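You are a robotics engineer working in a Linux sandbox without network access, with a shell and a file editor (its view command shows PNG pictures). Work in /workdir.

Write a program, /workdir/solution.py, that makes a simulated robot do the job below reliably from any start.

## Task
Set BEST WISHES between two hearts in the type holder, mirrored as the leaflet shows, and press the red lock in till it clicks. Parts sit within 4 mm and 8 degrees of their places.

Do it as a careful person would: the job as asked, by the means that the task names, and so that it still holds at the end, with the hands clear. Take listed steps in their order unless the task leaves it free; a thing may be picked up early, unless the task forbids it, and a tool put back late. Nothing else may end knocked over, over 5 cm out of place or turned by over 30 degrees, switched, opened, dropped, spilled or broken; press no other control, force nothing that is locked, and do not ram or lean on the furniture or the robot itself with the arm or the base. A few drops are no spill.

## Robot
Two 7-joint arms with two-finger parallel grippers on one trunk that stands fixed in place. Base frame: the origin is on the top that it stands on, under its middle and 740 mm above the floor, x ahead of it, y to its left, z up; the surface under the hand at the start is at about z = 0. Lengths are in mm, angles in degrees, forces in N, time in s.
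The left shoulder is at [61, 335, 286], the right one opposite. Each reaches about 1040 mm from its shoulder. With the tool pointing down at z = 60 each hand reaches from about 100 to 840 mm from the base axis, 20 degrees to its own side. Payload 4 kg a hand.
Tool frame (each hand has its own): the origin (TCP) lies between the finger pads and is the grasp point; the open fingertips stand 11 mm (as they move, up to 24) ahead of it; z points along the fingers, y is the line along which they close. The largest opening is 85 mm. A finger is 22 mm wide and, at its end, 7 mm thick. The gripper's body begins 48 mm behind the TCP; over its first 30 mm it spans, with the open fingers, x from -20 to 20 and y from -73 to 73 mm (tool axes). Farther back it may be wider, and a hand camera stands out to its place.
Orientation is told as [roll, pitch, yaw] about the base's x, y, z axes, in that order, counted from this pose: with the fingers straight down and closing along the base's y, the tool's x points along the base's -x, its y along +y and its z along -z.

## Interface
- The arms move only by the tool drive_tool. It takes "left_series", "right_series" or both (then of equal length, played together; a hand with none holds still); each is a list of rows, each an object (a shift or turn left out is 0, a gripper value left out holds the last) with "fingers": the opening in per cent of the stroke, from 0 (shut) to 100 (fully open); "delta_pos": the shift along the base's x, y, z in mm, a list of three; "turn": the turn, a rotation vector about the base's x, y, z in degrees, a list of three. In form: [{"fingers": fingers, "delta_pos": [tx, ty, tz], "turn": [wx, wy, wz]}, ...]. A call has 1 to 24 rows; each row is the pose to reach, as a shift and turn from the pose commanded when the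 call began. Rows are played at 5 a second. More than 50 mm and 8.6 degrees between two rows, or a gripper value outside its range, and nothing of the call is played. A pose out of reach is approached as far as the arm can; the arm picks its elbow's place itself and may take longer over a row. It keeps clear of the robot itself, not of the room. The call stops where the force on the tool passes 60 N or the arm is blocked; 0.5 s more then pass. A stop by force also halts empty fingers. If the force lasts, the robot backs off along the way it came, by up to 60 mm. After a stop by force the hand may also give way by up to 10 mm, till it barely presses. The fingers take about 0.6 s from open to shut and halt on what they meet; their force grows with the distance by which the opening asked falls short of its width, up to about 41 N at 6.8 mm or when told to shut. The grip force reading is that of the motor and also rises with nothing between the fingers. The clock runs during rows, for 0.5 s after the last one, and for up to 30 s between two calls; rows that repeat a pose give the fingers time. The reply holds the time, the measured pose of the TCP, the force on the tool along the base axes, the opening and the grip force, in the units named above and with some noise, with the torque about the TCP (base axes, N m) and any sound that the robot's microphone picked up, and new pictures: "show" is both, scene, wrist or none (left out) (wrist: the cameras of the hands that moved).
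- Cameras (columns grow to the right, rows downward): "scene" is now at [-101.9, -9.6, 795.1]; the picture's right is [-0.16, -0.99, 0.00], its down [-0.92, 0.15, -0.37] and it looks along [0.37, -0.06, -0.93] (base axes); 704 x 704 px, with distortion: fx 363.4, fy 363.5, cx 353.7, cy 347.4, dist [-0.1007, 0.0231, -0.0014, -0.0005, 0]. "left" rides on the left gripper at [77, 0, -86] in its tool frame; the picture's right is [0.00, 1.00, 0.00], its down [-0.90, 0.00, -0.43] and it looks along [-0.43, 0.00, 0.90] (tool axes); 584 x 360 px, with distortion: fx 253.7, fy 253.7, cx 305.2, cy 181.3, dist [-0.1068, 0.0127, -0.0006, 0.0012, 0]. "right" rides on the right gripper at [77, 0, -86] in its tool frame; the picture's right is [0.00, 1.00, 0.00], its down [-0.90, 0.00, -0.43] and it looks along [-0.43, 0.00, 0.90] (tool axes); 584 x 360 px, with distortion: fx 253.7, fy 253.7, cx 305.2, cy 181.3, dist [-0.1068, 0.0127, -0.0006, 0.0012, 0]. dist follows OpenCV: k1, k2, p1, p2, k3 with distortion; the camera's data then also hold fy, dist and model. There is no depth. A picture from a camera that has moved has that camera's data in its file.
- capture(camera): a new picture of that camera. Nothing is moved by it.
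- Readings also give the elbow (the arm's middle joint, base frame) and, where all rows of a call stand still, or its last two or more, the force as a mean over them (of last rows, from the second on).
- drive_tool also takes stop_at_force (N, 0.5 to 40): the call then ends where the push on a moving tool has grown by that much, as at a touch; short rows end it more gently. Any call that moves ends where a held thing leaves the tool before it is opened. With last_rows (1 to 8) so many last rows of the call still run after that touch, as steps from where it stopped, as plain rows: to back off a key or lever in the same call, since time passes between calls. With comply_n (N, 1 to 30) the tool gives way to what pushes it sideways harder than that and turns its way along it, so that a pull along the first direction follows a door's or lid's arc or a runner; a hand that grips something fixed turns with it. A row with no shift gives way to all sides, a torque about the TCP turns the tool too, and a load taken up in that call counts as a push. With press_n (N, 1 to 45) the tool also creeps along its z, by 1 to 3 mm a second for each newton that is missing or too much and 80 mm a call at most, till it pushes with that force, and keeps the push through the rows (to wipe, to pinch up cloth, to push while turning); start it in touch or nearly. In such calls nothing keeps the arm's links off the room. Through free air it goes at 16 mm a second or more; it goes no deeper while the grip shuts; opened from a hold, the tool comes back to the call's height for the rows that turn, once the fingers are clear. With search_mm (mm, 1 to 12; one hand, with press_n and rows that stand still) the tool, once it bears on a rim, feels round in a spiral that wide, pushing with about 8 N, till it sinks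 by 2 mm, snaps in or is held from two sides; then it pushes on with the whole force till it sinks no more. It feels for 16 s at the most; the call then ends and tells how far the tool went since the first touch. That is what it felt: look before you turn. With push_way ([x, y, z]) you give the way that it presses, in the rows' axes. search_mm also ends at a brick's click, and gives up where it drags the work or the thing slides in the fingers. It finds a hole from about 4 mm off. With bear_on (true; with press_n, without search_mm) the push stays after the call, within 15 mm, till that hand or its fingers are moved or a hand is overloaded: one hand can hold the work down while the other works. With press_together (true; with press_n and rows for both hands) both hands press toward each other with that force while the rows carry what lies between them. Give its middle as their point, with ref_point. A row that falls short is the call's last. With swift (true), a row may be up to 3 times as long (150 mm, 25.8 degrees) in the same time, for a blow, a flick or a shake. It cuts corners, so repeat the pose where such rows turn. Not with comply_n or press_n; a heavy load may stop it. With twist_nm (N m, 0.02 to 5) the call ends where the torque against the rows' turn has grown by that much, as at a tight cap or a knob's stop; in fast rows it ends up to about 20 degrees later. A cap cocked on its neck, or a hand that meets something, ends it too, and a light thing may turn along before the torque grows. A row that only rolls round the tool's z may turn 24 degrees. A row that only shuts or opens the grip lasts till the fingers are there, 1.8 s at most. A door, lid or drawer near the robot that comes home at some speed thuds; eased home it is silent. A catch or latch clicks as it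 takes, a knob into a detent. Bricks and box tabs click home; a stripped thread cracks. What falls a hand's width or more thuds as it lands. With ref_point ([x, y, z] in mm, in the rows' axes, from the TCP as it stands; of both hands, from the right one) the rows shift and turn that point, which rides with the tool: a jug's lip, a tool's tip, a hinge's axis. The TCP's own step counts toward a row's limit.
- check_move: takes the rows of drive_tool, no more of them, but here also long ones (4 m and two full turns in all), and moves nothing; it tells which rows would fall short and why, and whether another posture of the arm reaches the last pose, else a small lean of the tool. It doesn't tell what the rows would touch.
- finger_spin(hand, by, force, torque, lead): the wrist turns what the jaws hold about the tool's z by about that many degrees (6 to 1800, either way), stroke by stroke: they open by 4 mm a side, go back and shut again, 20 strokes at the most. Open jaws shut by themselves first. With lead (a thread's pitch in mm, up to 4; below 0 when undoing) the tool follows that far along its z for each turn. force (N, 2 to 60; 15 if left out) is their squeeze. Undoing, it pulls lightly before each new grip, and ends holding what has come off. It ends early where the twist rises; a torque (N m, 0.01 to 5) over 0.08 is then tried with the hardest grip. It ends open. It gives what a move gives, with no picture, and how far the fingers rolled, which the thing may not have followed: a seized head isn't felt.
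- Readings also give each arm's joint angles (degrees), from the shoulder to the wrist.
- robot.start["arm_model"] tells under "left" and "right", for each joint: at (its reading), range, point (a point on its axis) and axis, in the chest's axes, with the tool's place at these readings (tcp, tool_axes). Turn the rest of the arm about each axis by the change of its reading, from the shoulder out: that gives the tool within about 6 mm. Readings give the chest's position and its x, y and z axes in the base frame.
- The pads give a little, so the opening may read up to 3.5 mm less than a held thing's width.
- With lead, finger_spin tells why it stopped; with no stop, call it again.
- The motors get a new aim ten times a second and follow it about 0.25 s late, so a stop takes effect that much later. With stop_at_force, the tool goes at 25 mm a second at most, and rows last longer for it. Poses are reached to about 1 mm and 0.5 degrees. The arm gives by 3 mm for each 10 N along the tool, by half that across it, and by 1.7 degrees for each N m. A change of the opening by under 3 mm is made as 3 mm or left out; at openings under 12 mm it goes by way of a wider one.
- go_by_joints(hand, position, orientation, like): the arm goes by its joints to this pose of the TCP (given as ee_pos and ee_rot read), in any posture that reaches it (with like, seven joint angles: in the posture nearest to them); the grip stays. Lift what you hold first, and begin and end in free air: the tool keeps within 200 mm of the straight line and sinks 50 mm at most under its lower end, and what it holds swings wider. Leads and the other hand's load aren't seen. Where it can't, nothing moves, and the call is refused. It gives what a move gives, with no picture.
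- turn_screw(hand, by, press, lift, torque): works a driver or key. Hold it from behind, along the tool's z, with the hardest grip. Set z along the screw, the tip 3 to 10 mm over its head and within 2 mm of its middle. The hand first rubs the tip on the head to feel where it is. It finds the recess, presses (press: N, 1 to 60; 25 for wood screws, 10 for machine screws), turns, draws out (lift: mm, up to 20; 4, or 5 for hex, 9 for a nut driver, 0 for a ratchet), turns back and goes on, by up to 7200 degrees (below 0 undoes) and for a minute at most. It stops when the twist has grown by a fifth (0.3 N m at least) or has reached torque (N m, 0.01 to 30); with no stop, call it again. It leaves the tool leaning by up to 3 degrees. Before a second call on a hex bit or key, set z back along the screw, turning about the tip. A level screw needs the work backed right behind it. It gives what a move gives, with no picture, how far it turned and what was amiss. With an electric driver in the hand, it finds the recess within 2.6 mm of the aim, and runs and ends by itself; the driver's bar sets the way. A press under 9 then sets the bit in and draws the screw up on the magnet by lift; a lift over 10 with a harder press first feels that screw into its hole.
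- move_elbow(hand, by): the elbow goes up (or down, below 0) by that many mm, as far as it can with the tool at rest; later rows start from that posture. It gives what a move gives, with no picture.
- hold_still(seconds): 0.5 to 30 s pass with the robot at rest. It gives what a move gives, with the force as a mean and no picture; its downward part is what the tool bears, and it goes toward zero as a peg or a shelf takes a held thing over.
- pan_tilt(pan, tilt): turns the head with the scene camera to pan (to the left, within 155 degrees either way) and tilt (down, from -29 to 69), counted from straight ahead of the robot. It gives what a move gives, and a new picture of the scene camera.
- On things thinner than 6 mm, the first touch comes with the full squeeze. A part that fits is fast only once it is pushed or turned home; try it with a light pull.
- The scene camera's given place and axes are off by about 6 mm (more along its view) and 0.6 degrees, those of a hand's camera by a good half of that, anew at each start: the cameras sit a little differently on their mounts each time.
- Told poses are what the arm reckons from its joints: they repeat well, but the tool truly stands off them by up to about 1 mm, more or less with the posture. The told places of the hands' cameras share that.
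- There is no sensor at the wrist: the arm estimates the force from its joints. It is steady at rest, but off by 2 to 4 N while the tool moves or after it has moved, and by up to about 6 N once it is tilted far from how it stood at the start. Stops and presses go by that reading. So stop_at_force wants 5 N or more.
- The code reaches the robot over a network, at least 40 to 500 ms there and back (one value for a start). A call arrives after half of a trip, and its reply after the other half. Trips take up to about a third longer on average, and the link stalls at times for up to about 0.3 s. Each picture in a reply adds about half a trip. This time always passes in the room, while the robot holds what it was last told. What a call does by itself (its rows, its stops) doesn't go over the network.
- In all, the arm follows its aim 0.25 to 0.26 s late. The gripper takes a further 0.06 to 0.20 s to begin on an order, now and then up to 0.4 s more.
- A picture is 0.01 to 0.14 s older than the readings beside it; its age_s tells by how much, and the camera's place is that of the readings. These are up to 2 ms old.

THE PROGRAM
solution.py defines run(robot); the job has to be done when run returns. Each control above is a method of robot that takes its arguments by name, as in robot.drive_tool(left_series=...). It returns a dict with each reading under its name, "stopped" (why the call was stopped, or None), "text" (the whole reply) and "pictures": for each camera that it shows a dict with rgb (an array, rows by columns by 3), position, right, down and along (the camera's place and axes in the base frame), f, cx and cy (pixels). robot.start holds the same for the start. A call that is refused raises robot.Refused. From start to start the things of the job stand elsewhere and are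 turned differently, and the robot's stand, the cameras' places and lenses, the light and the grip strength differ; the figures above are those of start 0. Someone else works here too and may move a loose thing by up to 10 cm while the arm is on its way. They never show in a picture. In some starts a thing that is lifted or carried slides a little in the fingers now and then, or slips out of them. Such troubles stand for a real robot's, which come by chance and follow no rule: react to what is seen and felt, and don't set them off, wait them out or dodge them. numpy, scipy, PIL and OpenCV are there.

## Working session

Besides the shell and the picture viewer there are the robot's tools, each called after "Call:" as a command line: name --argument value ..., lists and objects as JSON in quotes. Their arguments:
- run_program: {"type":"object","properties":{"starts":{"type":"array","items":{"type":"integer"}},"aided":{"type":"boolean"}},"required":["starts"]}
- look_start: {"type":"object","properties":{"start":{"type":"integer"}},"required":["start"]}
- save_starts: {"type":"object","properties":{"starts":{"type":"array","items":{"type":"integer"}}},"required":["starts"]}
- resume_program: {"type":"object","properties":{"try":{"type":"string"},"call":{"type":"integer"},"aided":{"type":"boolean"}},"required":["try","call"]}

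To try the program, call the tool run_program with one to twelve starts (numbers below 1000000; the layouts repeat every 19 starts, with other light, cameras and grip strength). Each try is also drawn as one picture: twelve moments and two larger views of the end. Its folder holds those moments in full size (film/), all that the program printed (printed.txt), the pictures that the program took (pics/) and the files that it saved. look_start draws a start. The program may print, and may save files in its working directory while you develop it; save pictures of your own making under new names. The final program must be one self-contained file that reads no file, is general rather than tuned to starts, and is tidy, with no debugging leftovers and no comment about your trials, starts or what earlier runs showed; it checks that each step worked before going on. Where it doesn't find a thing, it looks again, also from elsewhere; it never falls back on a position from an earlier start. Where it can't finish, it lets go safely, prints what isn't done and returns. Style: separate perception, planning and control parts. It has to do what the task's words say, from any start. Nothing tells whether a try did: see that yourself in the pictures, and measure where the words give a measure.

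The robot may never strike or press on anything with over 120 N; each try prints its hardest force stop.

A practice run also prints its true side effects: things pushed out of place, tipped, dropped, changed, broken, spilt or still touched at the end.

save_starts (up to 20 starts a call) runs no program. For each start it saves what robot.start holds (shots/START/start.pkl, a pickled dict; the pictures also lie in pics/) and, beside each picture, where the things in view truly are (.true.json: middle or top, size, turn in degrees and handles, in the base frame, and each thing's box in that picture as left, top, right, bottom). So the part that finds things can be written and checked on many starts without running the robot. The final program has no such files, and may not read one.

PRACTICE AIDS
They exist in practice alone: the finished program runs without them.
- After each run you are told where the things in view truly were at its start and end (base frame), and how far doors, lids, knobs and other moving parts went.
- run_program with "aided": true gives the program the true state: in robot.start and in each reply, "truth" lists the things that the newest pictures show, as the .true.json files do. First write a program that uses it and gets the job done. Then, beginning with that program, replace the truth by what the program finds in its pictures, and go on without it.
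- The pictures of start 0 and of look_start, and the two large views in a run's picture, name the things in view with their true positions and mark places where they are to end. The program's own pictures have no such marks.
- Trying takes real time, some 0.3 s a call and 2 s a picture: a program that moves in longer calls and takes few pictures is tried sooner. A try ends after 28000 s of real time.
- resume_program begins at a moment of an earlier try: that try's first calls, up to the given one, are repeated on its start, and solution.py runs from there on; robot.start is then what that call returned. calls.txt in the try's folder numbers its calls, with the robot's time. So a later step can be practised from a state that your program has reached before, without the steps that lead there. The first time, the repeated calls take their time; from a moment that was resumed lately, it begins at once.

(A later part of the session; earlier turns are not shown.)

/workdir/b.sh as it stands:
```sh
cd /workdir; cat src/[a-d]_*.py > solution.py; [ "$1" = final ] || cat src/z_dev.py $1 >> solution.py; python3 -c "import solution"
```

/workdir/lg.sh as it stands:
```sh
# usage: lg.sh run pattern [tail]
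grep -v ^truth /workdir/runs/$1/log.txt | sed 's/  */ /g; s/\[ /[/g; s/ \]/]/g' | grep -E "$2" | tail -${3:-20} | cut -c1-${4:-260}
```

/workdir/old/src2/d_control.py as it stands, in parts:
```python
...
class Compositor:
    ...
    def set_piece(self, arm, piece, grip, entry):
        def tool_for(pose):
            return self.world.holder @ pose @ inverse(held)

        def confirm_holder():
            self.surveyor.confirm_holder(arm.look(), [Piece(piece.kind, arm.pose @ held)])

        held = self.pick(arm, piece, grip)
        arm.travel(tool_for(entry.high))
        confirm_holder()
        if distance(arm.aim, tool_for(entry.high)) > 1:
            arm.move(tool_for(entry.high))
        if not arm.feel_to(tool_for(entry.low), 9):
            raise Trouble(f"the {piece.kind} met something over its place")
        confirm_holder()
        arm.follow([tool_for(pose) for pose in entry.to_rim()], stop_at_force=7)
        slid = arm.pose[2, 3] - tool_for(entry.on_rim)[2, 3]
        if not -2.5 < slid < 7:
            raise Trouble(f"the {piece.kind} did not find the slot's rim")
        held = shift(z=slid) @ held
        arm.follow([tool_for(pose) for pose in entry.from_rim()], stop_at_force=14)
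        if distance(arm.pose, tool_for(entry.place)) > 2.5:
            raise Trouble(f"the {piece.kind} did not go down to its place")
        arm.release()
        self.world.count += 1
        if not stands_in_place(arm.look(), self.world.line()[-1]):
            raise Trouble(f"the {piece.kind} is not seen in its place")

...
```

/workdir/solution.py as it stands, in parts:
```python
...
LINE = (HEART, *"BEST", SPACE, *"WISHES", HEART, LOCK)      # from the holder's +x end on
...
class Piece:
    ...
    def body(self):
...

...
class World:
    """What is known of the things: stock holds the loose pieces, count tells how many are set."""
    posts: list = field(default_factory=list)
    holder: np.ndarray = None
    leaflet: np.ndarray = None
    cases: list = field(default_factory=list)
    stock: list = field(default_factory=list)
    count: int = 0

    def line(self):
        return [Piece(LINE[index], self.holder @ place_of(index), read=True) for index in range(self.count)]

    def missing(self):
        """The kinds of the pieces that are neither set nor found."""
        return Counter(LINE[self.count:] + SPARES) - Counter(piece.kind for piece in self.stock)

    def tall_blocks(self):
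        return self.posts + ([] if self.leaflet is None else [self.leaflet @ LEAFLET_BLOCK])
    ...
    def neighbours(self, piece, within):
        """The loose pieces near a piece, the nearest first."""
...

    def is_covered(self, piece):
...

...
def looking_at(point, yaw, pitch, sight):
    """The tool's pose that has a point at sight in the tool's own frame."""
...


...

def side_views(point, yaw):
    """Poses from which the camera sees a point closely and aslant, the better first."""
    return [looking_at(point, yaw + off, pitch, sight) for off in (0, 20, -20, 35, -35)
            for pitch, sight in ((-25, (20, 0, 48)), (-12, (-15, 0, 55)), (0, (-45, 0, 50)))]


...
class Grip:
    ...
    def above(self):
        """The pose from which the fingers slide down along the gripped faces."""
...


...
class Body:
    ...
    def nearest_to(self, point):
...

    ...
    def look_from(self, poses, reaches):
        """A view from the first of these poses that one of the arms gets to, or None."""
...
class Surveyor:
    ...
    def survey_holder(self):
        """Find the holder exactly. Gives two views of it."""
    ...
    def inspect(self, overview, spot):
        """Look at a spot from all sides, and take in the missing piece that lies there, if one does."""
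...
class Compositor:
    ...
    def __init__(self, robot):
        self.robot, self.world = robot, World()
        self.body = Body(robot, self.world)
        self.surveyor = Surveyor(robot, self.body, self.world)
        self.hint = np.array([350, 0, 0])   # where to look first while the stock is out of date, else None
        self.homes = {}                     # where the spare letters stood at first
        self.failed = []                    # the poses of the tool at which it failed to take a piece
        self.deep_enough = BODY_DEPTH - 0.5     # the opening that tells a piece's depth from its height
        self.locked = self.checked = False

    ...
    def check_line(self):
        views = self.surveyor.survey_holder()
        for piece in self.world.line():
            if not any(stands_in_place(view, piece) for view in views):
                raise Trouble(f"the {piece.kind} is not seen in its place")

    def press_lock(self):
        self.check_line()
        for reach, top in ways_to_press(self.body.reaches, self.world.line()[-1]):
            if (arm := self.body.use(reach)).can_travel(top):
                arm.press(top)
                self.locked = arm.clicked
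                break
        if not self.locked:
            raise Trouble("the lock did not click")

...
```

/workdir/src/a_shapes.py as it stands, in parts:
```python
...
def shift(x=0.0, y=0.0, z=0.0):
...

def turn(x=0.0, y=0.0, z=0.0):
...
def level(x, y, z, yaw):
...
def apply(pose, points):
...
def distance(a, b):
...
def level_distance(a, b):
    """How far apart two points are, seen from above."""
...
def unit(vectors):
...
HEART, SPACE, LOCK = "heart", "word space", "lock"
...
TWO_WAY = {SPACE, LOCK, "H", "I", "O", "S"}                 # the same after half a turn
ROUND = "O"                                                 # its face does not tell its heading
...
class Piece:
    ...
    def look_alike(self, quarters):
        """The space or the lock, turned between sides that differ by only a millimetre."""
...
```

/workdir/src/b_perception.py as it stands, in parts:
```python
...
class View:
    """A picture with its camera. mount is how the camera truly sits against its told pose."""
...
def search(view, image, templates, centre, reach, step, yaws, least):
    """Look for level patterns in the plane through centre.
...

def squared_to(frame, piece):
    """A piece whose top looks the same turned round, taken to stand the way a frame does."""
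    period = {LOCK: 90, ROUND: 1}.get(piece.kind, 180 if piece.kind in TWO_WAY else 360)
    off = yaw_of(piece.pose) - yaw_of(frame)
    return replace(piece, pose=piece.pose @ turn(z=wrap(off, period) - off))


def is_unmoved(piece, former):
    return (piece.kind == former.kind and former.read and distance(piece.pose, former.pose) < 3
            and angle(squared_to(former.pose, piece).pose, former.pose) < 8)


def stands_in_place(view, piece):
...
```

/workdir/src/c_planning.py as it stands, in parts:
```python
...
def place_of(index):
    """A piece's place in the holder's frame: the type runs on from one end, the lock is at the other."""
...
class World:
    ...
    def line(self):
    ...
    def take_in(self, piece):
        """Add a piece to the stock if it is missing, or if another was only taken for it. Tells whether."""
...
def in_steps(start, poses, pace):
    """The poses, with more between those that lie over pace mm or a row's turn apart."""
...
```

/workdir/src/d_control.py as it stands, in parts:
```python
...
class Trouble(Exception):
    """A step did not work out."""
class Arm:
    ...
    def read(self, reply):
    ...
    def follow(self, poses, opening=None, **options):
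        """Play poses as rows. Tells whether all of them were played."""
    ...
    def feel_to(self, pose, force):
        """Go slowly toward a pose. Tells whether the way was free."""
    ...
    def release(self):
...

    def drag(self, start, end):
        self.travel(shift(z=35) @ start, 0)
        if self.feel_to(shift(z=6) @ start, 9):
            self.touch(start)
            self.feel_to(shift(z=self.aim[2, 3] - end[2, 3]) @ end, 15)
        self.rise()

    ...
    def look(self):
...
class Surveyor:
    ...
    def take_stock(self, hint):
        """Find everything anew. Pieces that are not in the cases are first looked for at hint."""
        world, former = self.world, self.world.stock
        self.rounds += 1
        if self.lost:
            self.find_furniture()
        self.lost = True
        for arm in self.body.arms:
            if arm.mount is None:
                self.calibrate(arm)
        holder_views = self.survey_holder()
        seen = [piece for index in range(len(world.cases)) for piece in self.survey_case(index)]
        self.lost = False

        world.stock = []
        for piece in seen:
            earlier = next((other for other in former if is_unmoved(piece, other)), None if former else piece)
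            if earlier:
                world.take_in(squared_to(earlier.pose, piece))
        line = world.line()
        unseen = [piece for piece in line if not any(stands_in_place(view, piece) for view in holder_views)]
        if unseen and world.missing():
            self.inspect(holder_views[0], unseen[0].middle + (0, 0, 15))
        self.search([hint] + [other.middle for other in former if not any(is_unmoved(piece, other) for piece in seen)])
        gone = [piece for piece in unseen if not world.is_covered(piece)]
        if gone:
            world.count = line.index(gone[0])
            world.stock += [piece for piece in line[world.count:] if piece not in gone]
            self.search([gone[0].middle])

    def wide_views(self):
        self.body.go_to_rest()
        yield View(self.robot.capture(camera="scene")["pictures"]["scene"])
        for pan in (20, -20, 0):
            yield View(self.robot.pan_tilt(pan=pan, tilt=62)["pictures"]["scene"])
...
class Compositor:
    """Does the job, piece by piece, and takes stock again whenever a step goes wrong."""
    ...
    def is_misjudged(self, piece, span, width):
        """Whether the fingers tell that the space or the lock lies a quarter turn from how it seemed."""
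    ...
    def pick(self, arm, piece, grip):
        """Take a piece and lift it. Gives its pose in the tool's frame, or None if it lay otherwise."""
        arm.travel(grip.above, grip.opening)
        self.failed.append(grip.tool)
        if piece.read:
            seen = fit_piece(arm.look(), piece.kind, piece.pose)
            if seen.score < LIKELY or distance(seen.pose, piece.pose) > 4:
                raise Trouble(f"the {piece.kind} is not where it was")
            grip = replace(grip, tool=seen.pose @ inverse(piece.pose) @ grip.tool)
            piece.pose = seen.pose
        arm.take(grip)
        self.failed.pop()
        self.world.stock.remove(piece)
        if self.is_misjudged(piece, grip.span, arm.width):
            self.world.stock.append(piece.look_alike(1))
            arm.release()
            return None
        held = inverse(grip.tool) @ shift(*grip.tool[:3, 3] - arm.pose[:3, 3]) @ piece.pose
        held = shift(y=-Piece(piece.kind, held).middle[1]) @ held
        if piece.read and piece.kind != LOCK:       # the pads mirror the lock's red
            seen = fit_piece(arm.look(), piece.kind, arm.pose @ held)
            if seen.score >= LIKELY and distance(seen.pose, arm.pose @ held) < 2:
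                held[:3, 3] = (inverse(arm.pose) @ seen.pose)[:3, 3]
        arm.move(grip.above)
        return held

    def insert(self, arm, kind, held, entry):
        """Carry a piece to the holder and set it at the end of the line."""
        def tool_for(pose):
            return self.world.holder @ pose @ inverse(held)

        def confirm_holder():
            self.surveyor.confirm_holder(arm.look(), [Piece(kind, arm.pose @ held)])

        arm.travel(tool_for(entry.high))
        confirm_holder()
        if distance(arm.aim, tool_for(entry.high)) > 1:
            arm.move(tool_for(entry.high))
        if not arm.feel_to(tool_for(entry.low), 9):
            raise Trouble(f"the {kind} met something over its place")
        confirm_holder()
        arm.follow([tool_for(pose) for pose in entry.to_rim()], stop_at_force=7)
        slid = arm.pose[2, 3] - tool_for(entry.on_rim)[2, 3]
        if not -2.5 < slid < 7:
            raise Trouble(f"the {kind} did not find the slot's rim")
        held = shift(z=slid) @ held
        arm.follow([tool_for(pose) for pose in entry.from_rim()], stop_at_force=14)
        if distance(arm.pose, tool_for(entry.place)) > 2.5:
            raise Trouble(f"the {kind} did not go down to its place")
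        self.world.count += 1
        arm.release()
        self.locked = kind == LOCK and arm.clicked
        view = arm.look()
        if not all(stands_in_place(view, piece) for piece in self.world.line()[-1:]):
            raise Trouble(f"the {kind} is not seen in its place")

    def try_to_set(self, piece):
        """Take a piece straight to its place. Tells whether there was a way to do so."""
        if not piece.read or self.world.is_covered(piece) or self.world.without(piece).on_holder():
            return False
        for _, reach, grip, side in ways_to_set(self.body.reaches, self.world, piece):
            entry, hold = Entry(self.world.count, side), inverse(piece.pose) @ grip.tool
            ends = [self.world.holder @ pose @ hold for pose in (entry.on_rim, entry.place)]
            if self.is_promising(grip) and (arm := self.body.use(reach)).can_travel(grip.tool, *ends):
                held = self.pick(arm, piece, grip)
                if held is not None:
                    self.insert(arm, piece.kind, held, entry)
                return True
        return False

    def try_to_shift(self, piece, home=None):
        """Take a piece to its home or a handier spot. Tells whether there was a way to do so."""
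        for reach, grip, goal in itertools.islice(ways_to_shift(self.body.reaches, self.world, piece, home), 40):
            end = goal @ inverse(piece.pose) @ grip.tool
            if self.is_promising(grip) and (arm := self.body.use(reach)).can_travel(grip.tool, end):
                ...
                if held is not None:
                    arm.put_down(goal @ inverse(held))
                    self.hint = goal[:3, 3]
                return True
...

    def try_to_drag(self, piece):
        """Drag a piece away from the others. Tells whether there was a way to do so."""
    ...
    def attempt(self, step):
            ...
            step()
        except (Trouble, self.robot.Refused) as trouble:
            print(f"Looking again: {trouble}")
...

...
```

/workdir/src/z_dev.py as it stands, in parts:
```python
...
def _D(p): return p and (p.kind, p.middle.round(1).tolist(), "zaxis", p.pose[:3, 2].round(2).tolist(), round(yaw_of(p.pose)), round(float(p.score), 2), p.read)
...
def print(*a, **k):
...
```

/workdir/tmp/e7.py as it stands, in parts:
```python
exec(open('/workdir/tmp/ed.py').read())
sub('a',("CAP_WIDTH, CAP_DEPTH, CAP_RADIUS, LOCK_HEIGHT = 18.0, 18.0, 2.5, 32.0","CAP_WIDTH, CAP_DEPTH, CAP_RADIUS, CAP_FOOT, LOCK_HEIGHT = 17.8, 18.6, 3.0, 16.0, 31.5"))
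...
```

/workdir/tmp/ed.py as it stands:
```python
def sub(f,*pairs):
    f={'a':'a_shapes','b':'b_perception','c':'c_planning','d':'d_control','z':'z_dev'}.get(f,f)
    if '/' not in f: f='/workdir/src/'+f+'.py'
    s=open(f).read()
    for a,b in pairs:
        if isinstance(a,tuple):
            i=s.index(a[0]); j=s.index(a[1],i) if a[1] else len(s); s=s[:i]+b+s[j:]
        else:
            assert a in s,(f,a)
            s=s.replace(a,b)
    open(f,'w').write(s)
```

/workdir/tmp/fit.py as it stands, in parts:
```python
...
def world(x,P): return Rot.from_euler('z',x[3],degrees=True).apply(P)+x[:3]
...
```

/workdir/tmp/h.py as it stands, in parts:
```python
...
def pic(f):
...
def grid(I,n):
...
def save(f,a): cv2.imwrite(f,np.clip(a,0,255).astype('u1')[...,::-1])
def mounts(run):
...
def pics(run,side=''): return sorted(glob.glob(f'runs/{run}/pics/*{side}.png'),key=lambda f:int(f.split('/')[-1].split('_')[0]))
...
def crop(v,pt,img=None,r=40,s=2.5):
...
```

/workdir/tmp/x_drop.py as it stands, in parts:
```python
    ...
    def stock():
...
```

View /workdir/tmp/a.png

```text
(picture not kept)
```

```bash
cd /workdir && cat > tmp/c9.py <<'E'
from h import *
I=[]
for r in('018_start14','018_start17'):
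    M=mounts(r); fs=[f for f in pics(r) if not f.split('/')[-1].startswith('000')]; H=None; J=[]
    for l in open(f'runs/{r}/log.txt'):
        m=re.match(r'\s*look (left|right) (\S+) (\d+)',l)
        if m: side,who,n=m[1],m[2],int(m[3])
        m=re.match(r'\s*holder \[([^]]*)\]',l)
        if m: H=level(*map(float,m[1].split()))
        m=re.match(r'\s*piece (pick|stands_in_place) word space ([\d.]+) d.*inH \[([^]]*)\]',l)
        if m and who.startswith(('pick','insert')):
            v=View(pic(fs[n-1]),M[side]); J.append(crop(v,apply(H@level(*map(float,m[3].split())),(0,0,14)),r=40,s=3)[0]*1.3)
    I+=J[:5]
save('tmp/a.png',grid(I,5))
# direction of the top of fallen pieces against the way they were carried
for lf in sorted(glob.glob('runs/01[3-8]*/log.txt')):
    pend=None; out=[]
    for l in open(lf):
        m=re.match(r'\s*[\d.]+ [lr] (\S+) \d+ \[([^]]*)\]',l)
        if m and m[1].startswith('set_jaws<take'): at=np.array(list(map(float,m[2].split())))
        m=re.match(r'\s*holder \[([^]]*)\]',l)
        if m: H=level(*map(float,m[1].split()))
        m=re.match(r'TROUBLE (\d+) (forced|a piece)',l)
        if m: pend=(m[2][0],at,(H@place_of(int(m[1])))[:2,3])
        m=re.search(r"FALLEN.*-> \('([^']*)', (\[[^]]*\]), 'zaxis', (\[[^]]*\])",l)
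        if m and pend:
            z=np.array(eval(m[3])); p=np.array(eval(m[2]))
            out.append(f"{pend[0]}:{m[1][0]} d{level_distance(p,pend[1]):.0f} "+('UP' if z[2]>.7 else 'DOWN' if z[2]<-.7 else f"{z[:2]@unit(pend[2]-pend[1][:2]):+.1f}")); pend=None
    print(lf[5:-8],' | '.join(out))
E
python3 tmp/c9.py
```

```text
013_start0 f:h d119 UP | f:S d310 -0.2
013_start2 f:h d304 UP | f:B d71 -0.3
013_start5 f:B d173 UP | f:E d179 UP | f:E d138 UP | f:E d132 UP
013_start8 f:h d17 -0.9 | f:B d263 UP | f:E d108 -1.0 | f:h d185 -0.9 | f:T d191 +0.5
014_start0 
015_start11 f:h d40 UP
015_start14 f:B d225 UP
015_start17 f:h d7 UP
015_start2 f:h d304 UP
015_start4 f:B d263 UP
015_start6 f:B d130 UP
016_start11 f:h d40 UP | f:B d262 +0.3 | f:E d240 UP | f:w d95 -0.8 | f:W d103 -0.0 | f:I d221 +1.0
016_start2 f:h d84 UP | f:B d73 UP | f:E d376 +0.0
016_start4 f:B d263 UP | a:T d12 UP | a:w d6 UP | f:w d303 UP
016_start6 f:B d126 UP | f:E d170 UP | f:S d51 UP | f:T d2 UP | f:w d156 UP | f:W d103 -1.0 | f:I d233 +1.0
017_start1 a:S d92 +1.0
017_start12 a:W d2 UP
017_start4 a:T d5 UP | a:W d28 -0.9
017_start9 
018_start11 f:h d41 UP | f:B d285 +0.1 | a:E d14 -0.7 | f:E d204 UP | f:w d115 UP | f:W d32 -1.0 | f:I d102 -0.9 | a:h d35 -0.9 | a:l d1 UP
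018_start14 f:B d223 UP | f:E d16 UP | f:w d131 UP | f:W d237 -1.0 | a:I d7 UP | f:h d107 UP | f:l d78 UP | a:l d140 DOWN
018_start17 f:h d8 UP | f:B d216 UP | f:E d81 UP | f:w d113 UP | f:W d97 UP | f:I d151 UP | f:S d143 -0.9 | f:S d14 UP | f:l d150 UP
018_start2 f:h d304 +0.0 | f:B d73 -0.4 | f:E d384 UP | a:T d71 -0.9 | a:T d82 UP | f:w d350 +0.2 | f:H d217 +0.1 | f:E d125 UP | f:S d183 +0.9 | f:l d61 UP
018_start4 f:B d256 UP | f:w d331 +0.8 | a:w d28 UP | f:I d294 UP | f:S d130 UP | a:H d8 UP | f:H d24 UP | f:S d82 UP | f:h d170 UP | f:l d312 +0.7 | a:l d28 -1.0
018_start6 f:B d128 UP | f:E d164 UP | f:S d24 -1.0 | f:T d1 UP | f:w d160 UP | f:W d150 +0.3 | f:I d212 UP | f:S d270 UP | f:E d28 UP | f:l d180 UP | a:l d12 -0.3
```

View /workdir/tmp/a.png

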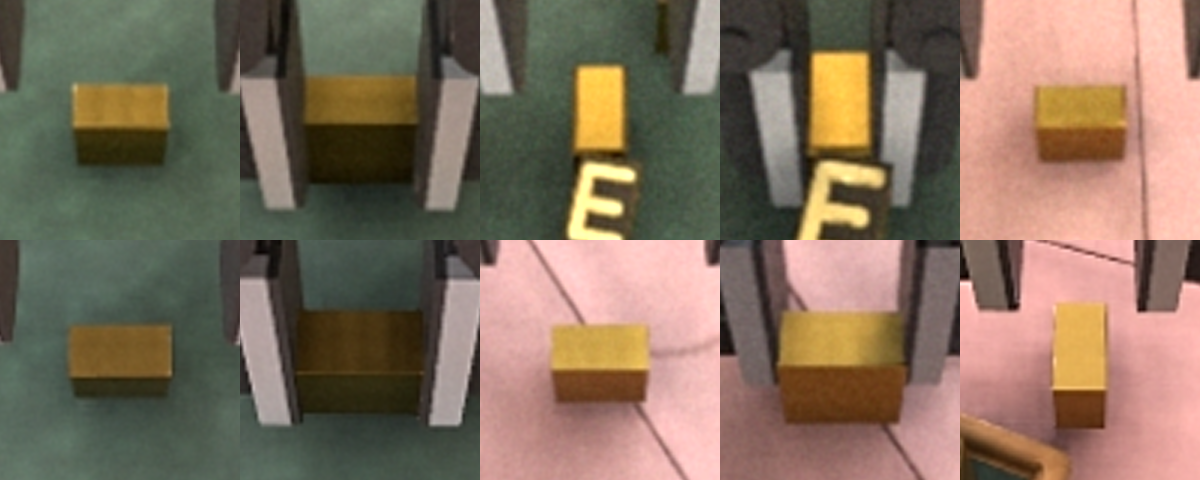

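```bash
cd /workdir && for r in runs/01[78]*; do echo $r; grep -E "(touch<press|r press|l press)" $r/log.txt | sed 's/  */ /g; s/\[ /[/g; s/ j \[[^]]*\]//; s/<press_lock<attempt//; s/<press_lock//; s/stopped in row.*/STOP/; s/.*\] err/err/' | cut -c1-170; done; sh lg.sh 018_start14 'drag|FALLEN.*W' 30 210 | sed 's/ j \[[^]]*\]//'
```

```text
runs/017_start1
err [-0.07 0.41 4.5 ] F [-0.7 1.3 -0.2] w 0.0 {'stop_at_force': 6} ["STOP
err [0.5 -0.4 -0.2] F [-2.9 2.8 15.2] w 0.0 {'press_n': 15} 
err [0.6 1.8 -1.3] F [-6. 7.7 25.1] w 0.0 {'press_n': 25} ['heard: snap']
err [0.1 -0.4 -12.7] F [-0.4 1.5 -2.1] w 0.0 
runs/017_start12
err [0.08 -0.29 4.8 ] F [0.6 -0.2 0.5] w 0.0 {'stop_at_force': 6} ["STOP
err [0.6 0.6 -0.3] F [-2.1 -3.2 14.9] w 0.0 {'press_n': 15} 
err [0.6 0.7 -1.3] F [-6.3 -5. 24.9] w 0.0 {'press_n': 25} ['heard: snap']
err [-0.4 0.1 -14.9] F [-0.5 1.4 -1.2] w 0.0 
runs/017_start4
err [0.68 0.31 4.7 ] F [1.2 -0.4 -0.2] w 0.0 {'stop_at_force': 6} ["STOP
err [-0.4 -0.3 -0.9] F [-2.2 -2.8 13.8] w 0.0 {'press_n': 15} ['heard: snap']
err [-0.5 0. -8.9] F [0.7 -2. -0.4] w 0.0 
runs/017_start9
err [0.25 0.15 4.7 ] F [0.4 0.7 0.7] w 0.0 {'stop_at_force': 6} ["STOP
err [0.4 0.5 -0.4] F [1. -2.2 14.8] w 0.0 {'press_n': 15} 
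err [0.2 0.4 -1.4] F [-0.7 -3.5 24.2] w 0.0 {'press_n': 25} ['heard: snap']
err [-0.1 0. -12.1] F [0.6 0. -0.3] w 0.0 
runs/018_start11
runs/018_start14
err [0.26 -0.1 5.5 ] F [2.3 0.9 1.2] w 0.0 {'stop_at_force': 6} ["STOP
err [0.2 0.2 -0.2] F [0.2 -1.4 15.5] w 0.0 {'press_n': 15} 
err [0.3 0.1 -1.5] F [-2.5 -3.4 25.8] w 0.0 {'press_n': 25} ['heard: snap']
err [-0.3 0. -13.5] F [2.1 1.8 0.6] w 0.0 
runs/018_start17
err [0.29 -0.12 5.2 ] F [0.3 0. 1. ] w 0.0 {'stop_at_force': 6} ["STOP
err [0.1 -0.3 -0.3] F [-0.6 1.7 16.5] w 0.0 {'press_n': 15} 
err [-0.4 -0.4 -1.3] F [-1.3 4.2 24.8] w 0.0 {'press_n': 25} ['heard: snap']
err [-0.6 0.4 -10.7] F [0.4 0.4 -0.4] w 0.0 
runs/018_start2
runs/018_start4
err [0.43 0.45 5.2 ] F [1.5 1.6 1.4] w 0.0 {'stop_at_force': 6} ["STOP
err [0.1 0. -1.1] F [-1.6 -1. 14.4] w 0.0 {'press_n': 15} ['heard: snap']
err [-1.5 -0.3 -8.9] F [1. 0. -0.1] w 0.0 
runs/018_start6
err [0.29 -0.57 5.4 ] F [-1.5 -0.9 0.9] w 0.0 {'stop_at_force': 6} ["STOP
err [0.1 -0.2 -0.4] F [-1.9 3.2 15.1] w 0.0 {'press_n': 15} 
err [0.2 0. -1.4] F [-1.2 7.5 24.9] w 0.0 {'press_n': 25} ['heard: snap']
err [0.1 0. -13.2] F [0. 0.4 0.2] w 0.0 
 FALLEN 5 ['W'] [305. -80. 15.] -> ('W', [304.2, -80.1, 10.5], 'zaxis', [0.22, 0.98, -0.0], -61, 0.81, False) [('letter w type', [304.0, -81.0, 11.0], 90, 105.0)]
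 777.7 r feel_to<drag<try_to_drag 11 [300.5 -86.8 50.9 -116.5] err [-0.21 0.48 0.4] F [1.1 0.7 1.5] w 0.0 {'stop_at_force': 9} 
 780.1 r touch<drag<try_to_drag 8 [300.8 -87.3 45.1 -116.4] err [0.09 -0.02 3.6] F [2.8 0.3 0.6] w 0.0 {'stop_at_force': 6} ["stopped in row 8 (right hand): the force on the tool cha
 782.5 r feel_to<drag<try_to_drag 9 [290.2 -106.8 45. -116.2] err [-0.81 0.23 -0.1] F [1.9 0.7 -0.3] w 0.0 {'stop_at_force': 15} 
 FALLEN 5 ['W'] [303. -82. 15.] -> ('W', [303.0, -81.5, 10.5], 'zaxis', [0.18, 0.98, 0.0], 79, 0.82, False) [('letter w type', [303.0, -83.0, 11.0], 90, 22.0)]
 856.1 r feel_to<drag<try_to_drag 11 [299.4 -88.8 50.4 -116.1] err [-0.09 -0.1 -0.1] F [0.8 0.3 -0.2] w 0.0 {'stop_at_force': 9} 
 858.4 r touch<drag<try_to_drag 8 [299.5 -88.8 45. -116.1] err [0.01 -0.1 3.5] F [1.2 0.1 -0.6] w 0.0 {'stop_at_force': 6} ["stopped in row 8 (right hand): the force on the tool change
 860.7 r feel_to<drag<try_to_drag 9 [290. -108.4 44.8 -116.1] err [0.22 0.04 -0.2] F [1.8 0.6 0.1] w 0.0 {'stop_at_force': 15} 
 FALLEN 5 ['W'] [302. -82. 15.] -> ('W', [302.7, -81.8, 10.5], 'zaxis', [0.2, 0.98, 0.0], 11, 0.83, False) [('letter w type', [303.0, -83.0, 11.0], 90, 22.0)]
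 935.1 r feel_to<drag<try_to_drag 11 [299.3 -88.6 50.6 -116.2] err [0.08 0.36 0.1] F [3.4 0.2 2.3] w 0.0 {'stop_at_force': 9} 
 937.4 r touch<drag<try_to_drag 8 [299.4 -88.2 45. -116.2] err [0.18 0.76 3.5] F [2.6 0.2 2.1] w 0.0 {'stop_at_force': 6} ["stopped in row 8 (right hand): the force on the tool chang
 939.9 r feel_to<drag<try_to_drag 9 [290. -109.2 45. -116.2] err [0.47 -0.49 0.] F [1.8 -0.7 -0.5] w 0.0 {'stop_at_force': 15} 
 FALLEN 5 ['W'] [303. -82. 15.] -> ('W', [302.7, -82.6, 10.5], 'zaxis', [0.18, 0.98, -0.0], 115, 0.82, False) [('letter w type', [302.0, -83.0, 11.0], 90, 22.0)]
 FALLEN 5 ['W'] [239. -99. 15.] -> ('W', [240.3, -99.4, 10.5], 'zaxis', [0.88, 0.47, -0.0], 28, 0.91, False) [('letter w type', [239.0, -100.0, 11.0], 90, -27.0)]
 FALLEN 5 ['W'] [180. -59. 15.] -> ('W', [180.5, -58.9, 11.1], 'zaxis', [0.0, 0.0, 1.0], 120, 0.97, True) [('letter w type', [180.0, -60.0, 12.0], 0, 120.0)]
```

```bash
cd /workdir && cat > tmp/e8.py <<'E'
exec(open('/workdir/tmp/ed.py').read())
sub('b',(("def squared_to","def is_unmoved"),'''def squared_to(frame, piece):
    """A piece that looks the same turned round, taken to be turned as little from a frame as can be."""
    period = {LOCK: 90 if piece.upright else 180, ROUND: 2}.get(piece.kind, 180 if piece.kind in TWO_WAY else 360)
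    poses = [piece.pose @ turn(z=yaw) for yaw in range(0, 360, period)]
    return replace(piece, pose=max(poses, key=lambda pose: np.sum(pose[:3, :3] * frame[:3, :3])))


'''))
sub('d',
(("        world.stock = []\n","        line = world.line()"),'''        world.stock = []
        for piece in seen:
            if not former or any(is_unmoved(piece, other) for other in former):
                world.take_in(piece)
'''),
("""            self.search([gone[0].middle])
""","""            self.search([gone[0].middle])
        for piece in world.stock:
            earlier = min((other for other in former if other.kind == piece.kind),
                          key=lambda other: distance(other.pose, piece.pose), default=piece)
            piece.pose = squared_to(earlier.pose, piece).pose
"""),
("""        self.world.stock.remove(piece)
        if self.is_misjudged(piece, grip.span, arm.width):
            self.world.stock.append(piece.look_alike(1))
""","""        if self.is_misjudged(piece, grip.span, arm.width):
            self.world.stock[self.world.stock.index(piece)] = piece.look_alike(1)
"""),
("def insert(self, arm, kind, held, entry)","def insert(self, arm, piece, held, entry)"),
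("[Piece(kind, arm.pose @ held)])","[Piece(piece.kind, arm.pose @ held)])"),
("the {kind} met","the {piece.kind} met"),("the {kind} did","the {piece.kind} did"),
(("        self.world.count += 1\n","    def try_to_set"),'''        self.world.stock.remove(piece)
        self.world.count += 1
        arm.release()
        self.locked = piece.kind == LOCK and arm.clicked
        if not stands_in_place(arm.look(), self.world.line()[-1]):
            raise Trouble(f"the {piece.kind} is not seen in its place")

'''),
("self.insert(arm, piece.kind, held, entry)","self.insert(arm, piece, held, entry)"),
("                    self.hint = goal[:3, 3]","                    piece.pose, self.hint = goal, goal[:3, 3]"),
("""    def drag(self, start, end):
""",'''    def drag(self, start, end):
        """Set the shut fingers on a piece, bear on it lightly and draw it along."""
'''),
("            self.feel_to(shift(z=self.aim[2, 3] - end[2, 3]) @ end, 15)\n","""            bearing = shift(z=self.aim[2, 3] - start[2, 3] - 2.2)
            self.follow(in_steps(self.aim, [bearing @ start] * 2 + [bearing @ end], 3), stop_at_force=20)
"""),
("        except (Trouble, self.robot.Refused) as trouble:","        except (Trouble, self.robot.Refused, ValueError, cv2.error) as trouble:"),
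)
E
python3 tmp/e8.py; cat > tmp/x_drag.py <<'E'

def _work(self):
    self.attempt(self.take_stock)
    W = lambda k: [p for p in self.world.stock if p.kind == k][0]
    def step():
        p = W("W"); print(_D(p)); self.try_to_drag(p)
    self.attempt(lambda: self.try_to_shift(W("W"))); self.attempt(self.take_stock)
    self.attempt(step); self.attempt(self.take_stock); print(_D(W("W")))
Compositor.work = _work
E
sh b.sh tmp/x_drag.py; sed -n '/    def take_stock(self, hint)/,/def wide_views/p' src/d_control.py
```

```text
    def take_stock(self, hint):
        """Find everything anew. Pieces that are not in the cases are first looked for at hint."""
        world, former = self.world, self.world.stock
        self.rounds += 1
        if self.lost:
            self.find_furniture()
        self.lost = True
        for arm in self.body.arms:
            if arm.mount is None:
                self.calibrate(arm)
        holder_views = self.survey_holder()
        seen = [piece for index in range(len(world.cases)) for piece in self.survey_case(index)]
        self.lost = False

        world.stock = []
        for piece in seen:
            if not former or any(is_unmoved(piece, other) for other in former):
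                world.take_in(piece)
        line = world.line()
        unseen = [piece for piece in line if not any(stands_in_place(view, piece) for view in holder_views)]
        if unseen and world.missing():
            self.inspect(holder_views[0], unseen[0].middle + (0, 0, 15))
        self.search([hint] + [other.middle for other in former if not any(is_unmoved(piece, other) for piece in seen)])
        gone = [piece for piece in unseen if not world.is_covered(piece)]
        if gone:
            world.count = line.index(gone[0])
            world.stock += [piece for piece in line[world.count:] if piece not in gone]
            self.search([gone[0].middle])
        for piece in world.stock:
            earlier = min((other for other in former if other.kind == piece.kind),
                          key=lambda other: distance(other.pose, piece.pose), default=piece)
            piece.pose = squared_to(earlier.pose, piece).pose

    def wide_views(self):
```

Call:
run_program --starts '[3]' --aided true

```text
start 3: the program ran to its end; ended at 294 s after 150 calls; force stops 0; side effects: none; picture: runs/019_start3/film.png
truly, at the start (base frame, mm): type holder middle [324.0, -29.0, 11.0], turned -41.0 degrees; heart type middle [367.0, -230.0, 18.0], turned -82.0 degrees; letter b type middle [277.0, 301.0, 18.0], turned -93.0 degrees; letter e type middle [376.0, -334.0, 18.0], turned -85.0 degrees; letter s type middle [278.0, 249.0, 18.0], turned -84.0 degrees; letter t type middle [372.0, -282.0, 18.0], turned -87.0 degrees; word space middle [276.0, 353.0, 16.0], turned -86.0 degrees; letter w type middle [338.0, 198.0, 18.0], turned -93.0 degrees; letter i type middle [321.0, -391.0, 18.0], turned -85.0 degrees; letter s type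 middle [336.0, 354.0, 18.0], turned -84.0 degrees; letter h type middle [312.0, -287.0, 18.0], turned -87.0 degrees; letter e type middle [338.0, 250.0, 18.0], turned -86.0 degrees; letter s type middle [307.0, -235.0, 18.0], turned -89.0 degrees; heart type middle [278.0, 197.0, 18.0], turned -89.0 degrees; spring lock middle [381.0, -385.0, 22.0], turned -85.0 degrees; letter a type middle [337.0, 302.0, 18.0], turned -84.0 degrees
truly, at the end (base frame, mm): type holder middle [324.0, -29.0, 11.0], turned -41.0 degrees; heart type middle [367.0, -230.0, 18.0], turned -82.0 degrees; letter b type middle [277.0, 301.0, 18.0], turned -93.0 degrees; letter e type middle [376.0, -334.0, 18.0], turned -85.0 degrees; letter s type middle [278.0, 249.0, 18.0], turned -84.0 degrees; letter t type middle [372.0, -282.0, 18.0], turned -87.0 degrees; word space middle [276.0, 353.0, 16.0], turned -86.0 degrees; letter w type middle [356.0, 87.0, 12.0], turned -60.0 degrees; letter i type middle [321.0, -391.0, 18.0], turned -85.0 degrees; letter s type middle [336.0, 354.0, 18.0], turned -84.0 degrees; letter h type middle [312.0, -287.0, 18.0], turned -87.0 degrees; letter e type middle [338.0, 250.0, 18.0], turned -86.0 degrees; letter s type middle [307.0, -235.0, 18.0], turned -89.0 degrees; heart type middle [278.0, 197.0, 18.0], turned -89.0 degrees; spring lock middle [381.0, -385.0, 22.0], turned -85.0 degrees; letter o type middle [316.0, -339.0, 18.0], turned -87.0 degrees
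(put 0) ('W', [339.3, 100.4, 11.1], 'zaxis', [0.0, 0.0, 1.0], -60, 0.97, True)
(drag) ('W', [355.3, 86.9, 11.1], 'zaxis', [0.0, 0.0, 1.0], -60, 0.98, True)
Not done: setting heart, B, E, S, T, word space, W, I, S, H, E, S, heart, lock; pressing the lock home; checking the finished line.
t 293
```

```bash
cd /workdir && cat > tmp/e9.py <<'E'
exec(open('/workdir/tmp/ed.py').read())
sub('c',("    count: int = 0\n","    count: int = 0\n    locked: bool = False\n"),
("def side_views(point, yaw):",'''def close_views(point, yaw):
    """Poses from which the camera sees a point closely from above."""
    return [looking_at(point, yaw + off, 0, (38, 0, 70)) for off in (0, 25, -25)]


def side_views(point, yaw):'''))
sub('d',
(("        world.stock = []\n","    def wide_views"),'''        world.stock = []
        moved = [piece for piece in seen if former and not any(is_unmoved(piece, other) for other in former)]
        for piece in seen:
            if piece not in moved:
                world.take_in(piece)
        unseen = self.unseen_in_line(holder_views)
        if unseen and world.missing():
            self.inspect(holder_views[0], world.line()[unseen[0]].middle + (0, 0, 15))
        self.search([hint] + [other.middle for other in former if not any(is_unmoved(piece, other) for piece in seen)])
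        self.recount([index for index in unseen if not world.is_covered(world.line()[index])])
        for piece in moved:
            if not world.neighbours(piece, -3):
                world.take_in(piece)
        for piece in world.stock:
            earlier = min((other for other in former if other.kind == piece.kind),
                          key=lambda other: distance(other.pose, piece.pose), default=piece)
            piece.pose = squared_to(earlier.pose, piece).pose

    def unseen_in_line(self, views):
        """The numbers of the set pieces that show neither in these views nor at a closer look."""
        def shows(piece):
            closer = (self.body.look_from(close_views(piece.middle, yaw), self.body.nearest_to(piece.middle))
                      for yaw in (180, 90, -90))
            return any(view and stands_in_place(view, piece) for view in itertools.chain(views, closer))

        return [index for index, piece in enumerate(self.world.line()) if not shows(piece)]

    def recount(self, gone):
        """Let the line end where the first piece has gone from it, unless it is locked."""
        world, line = self.world, self.world.line()
        if gone and not world.locked:
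            world.count = gone[0]
            world.stock += [line[index] for index in range(gone[0], len(line)) if index not in gone]
            self.search([line[gone[0]].middle])

'''),
(("        views = self.surveyor.survey_holder()\n","    def press_lock"),'''        unseen = self.surveyor.unseen_in_line(self.surveyor.survey_holder())
        if unseen:
            raise Trouble(f"the {LINE[unseen[0]]} is not seen in its place")

'''),
("self.locked = self.checked = False","self.checked = False"),
("self.locked","self.world.locked"),
)
E
python3 tmp/e9.py; sh b.sh; grep -n "locked" solution.py
```

```text
817:    locked: bool = False
1488:        """Let the line end where the first piece has gone from it, unless it is locked."""
1490:        if gone and not world.locked:
1678:        self.world.locked = piece.kind == LOCK and arm.clicked
1756:                self.world.locked = arm.clicked
1758:        if not self.world.locked:
1782:                 (not self.world.locked, self.press_lock, "pressing the lock home"),
```

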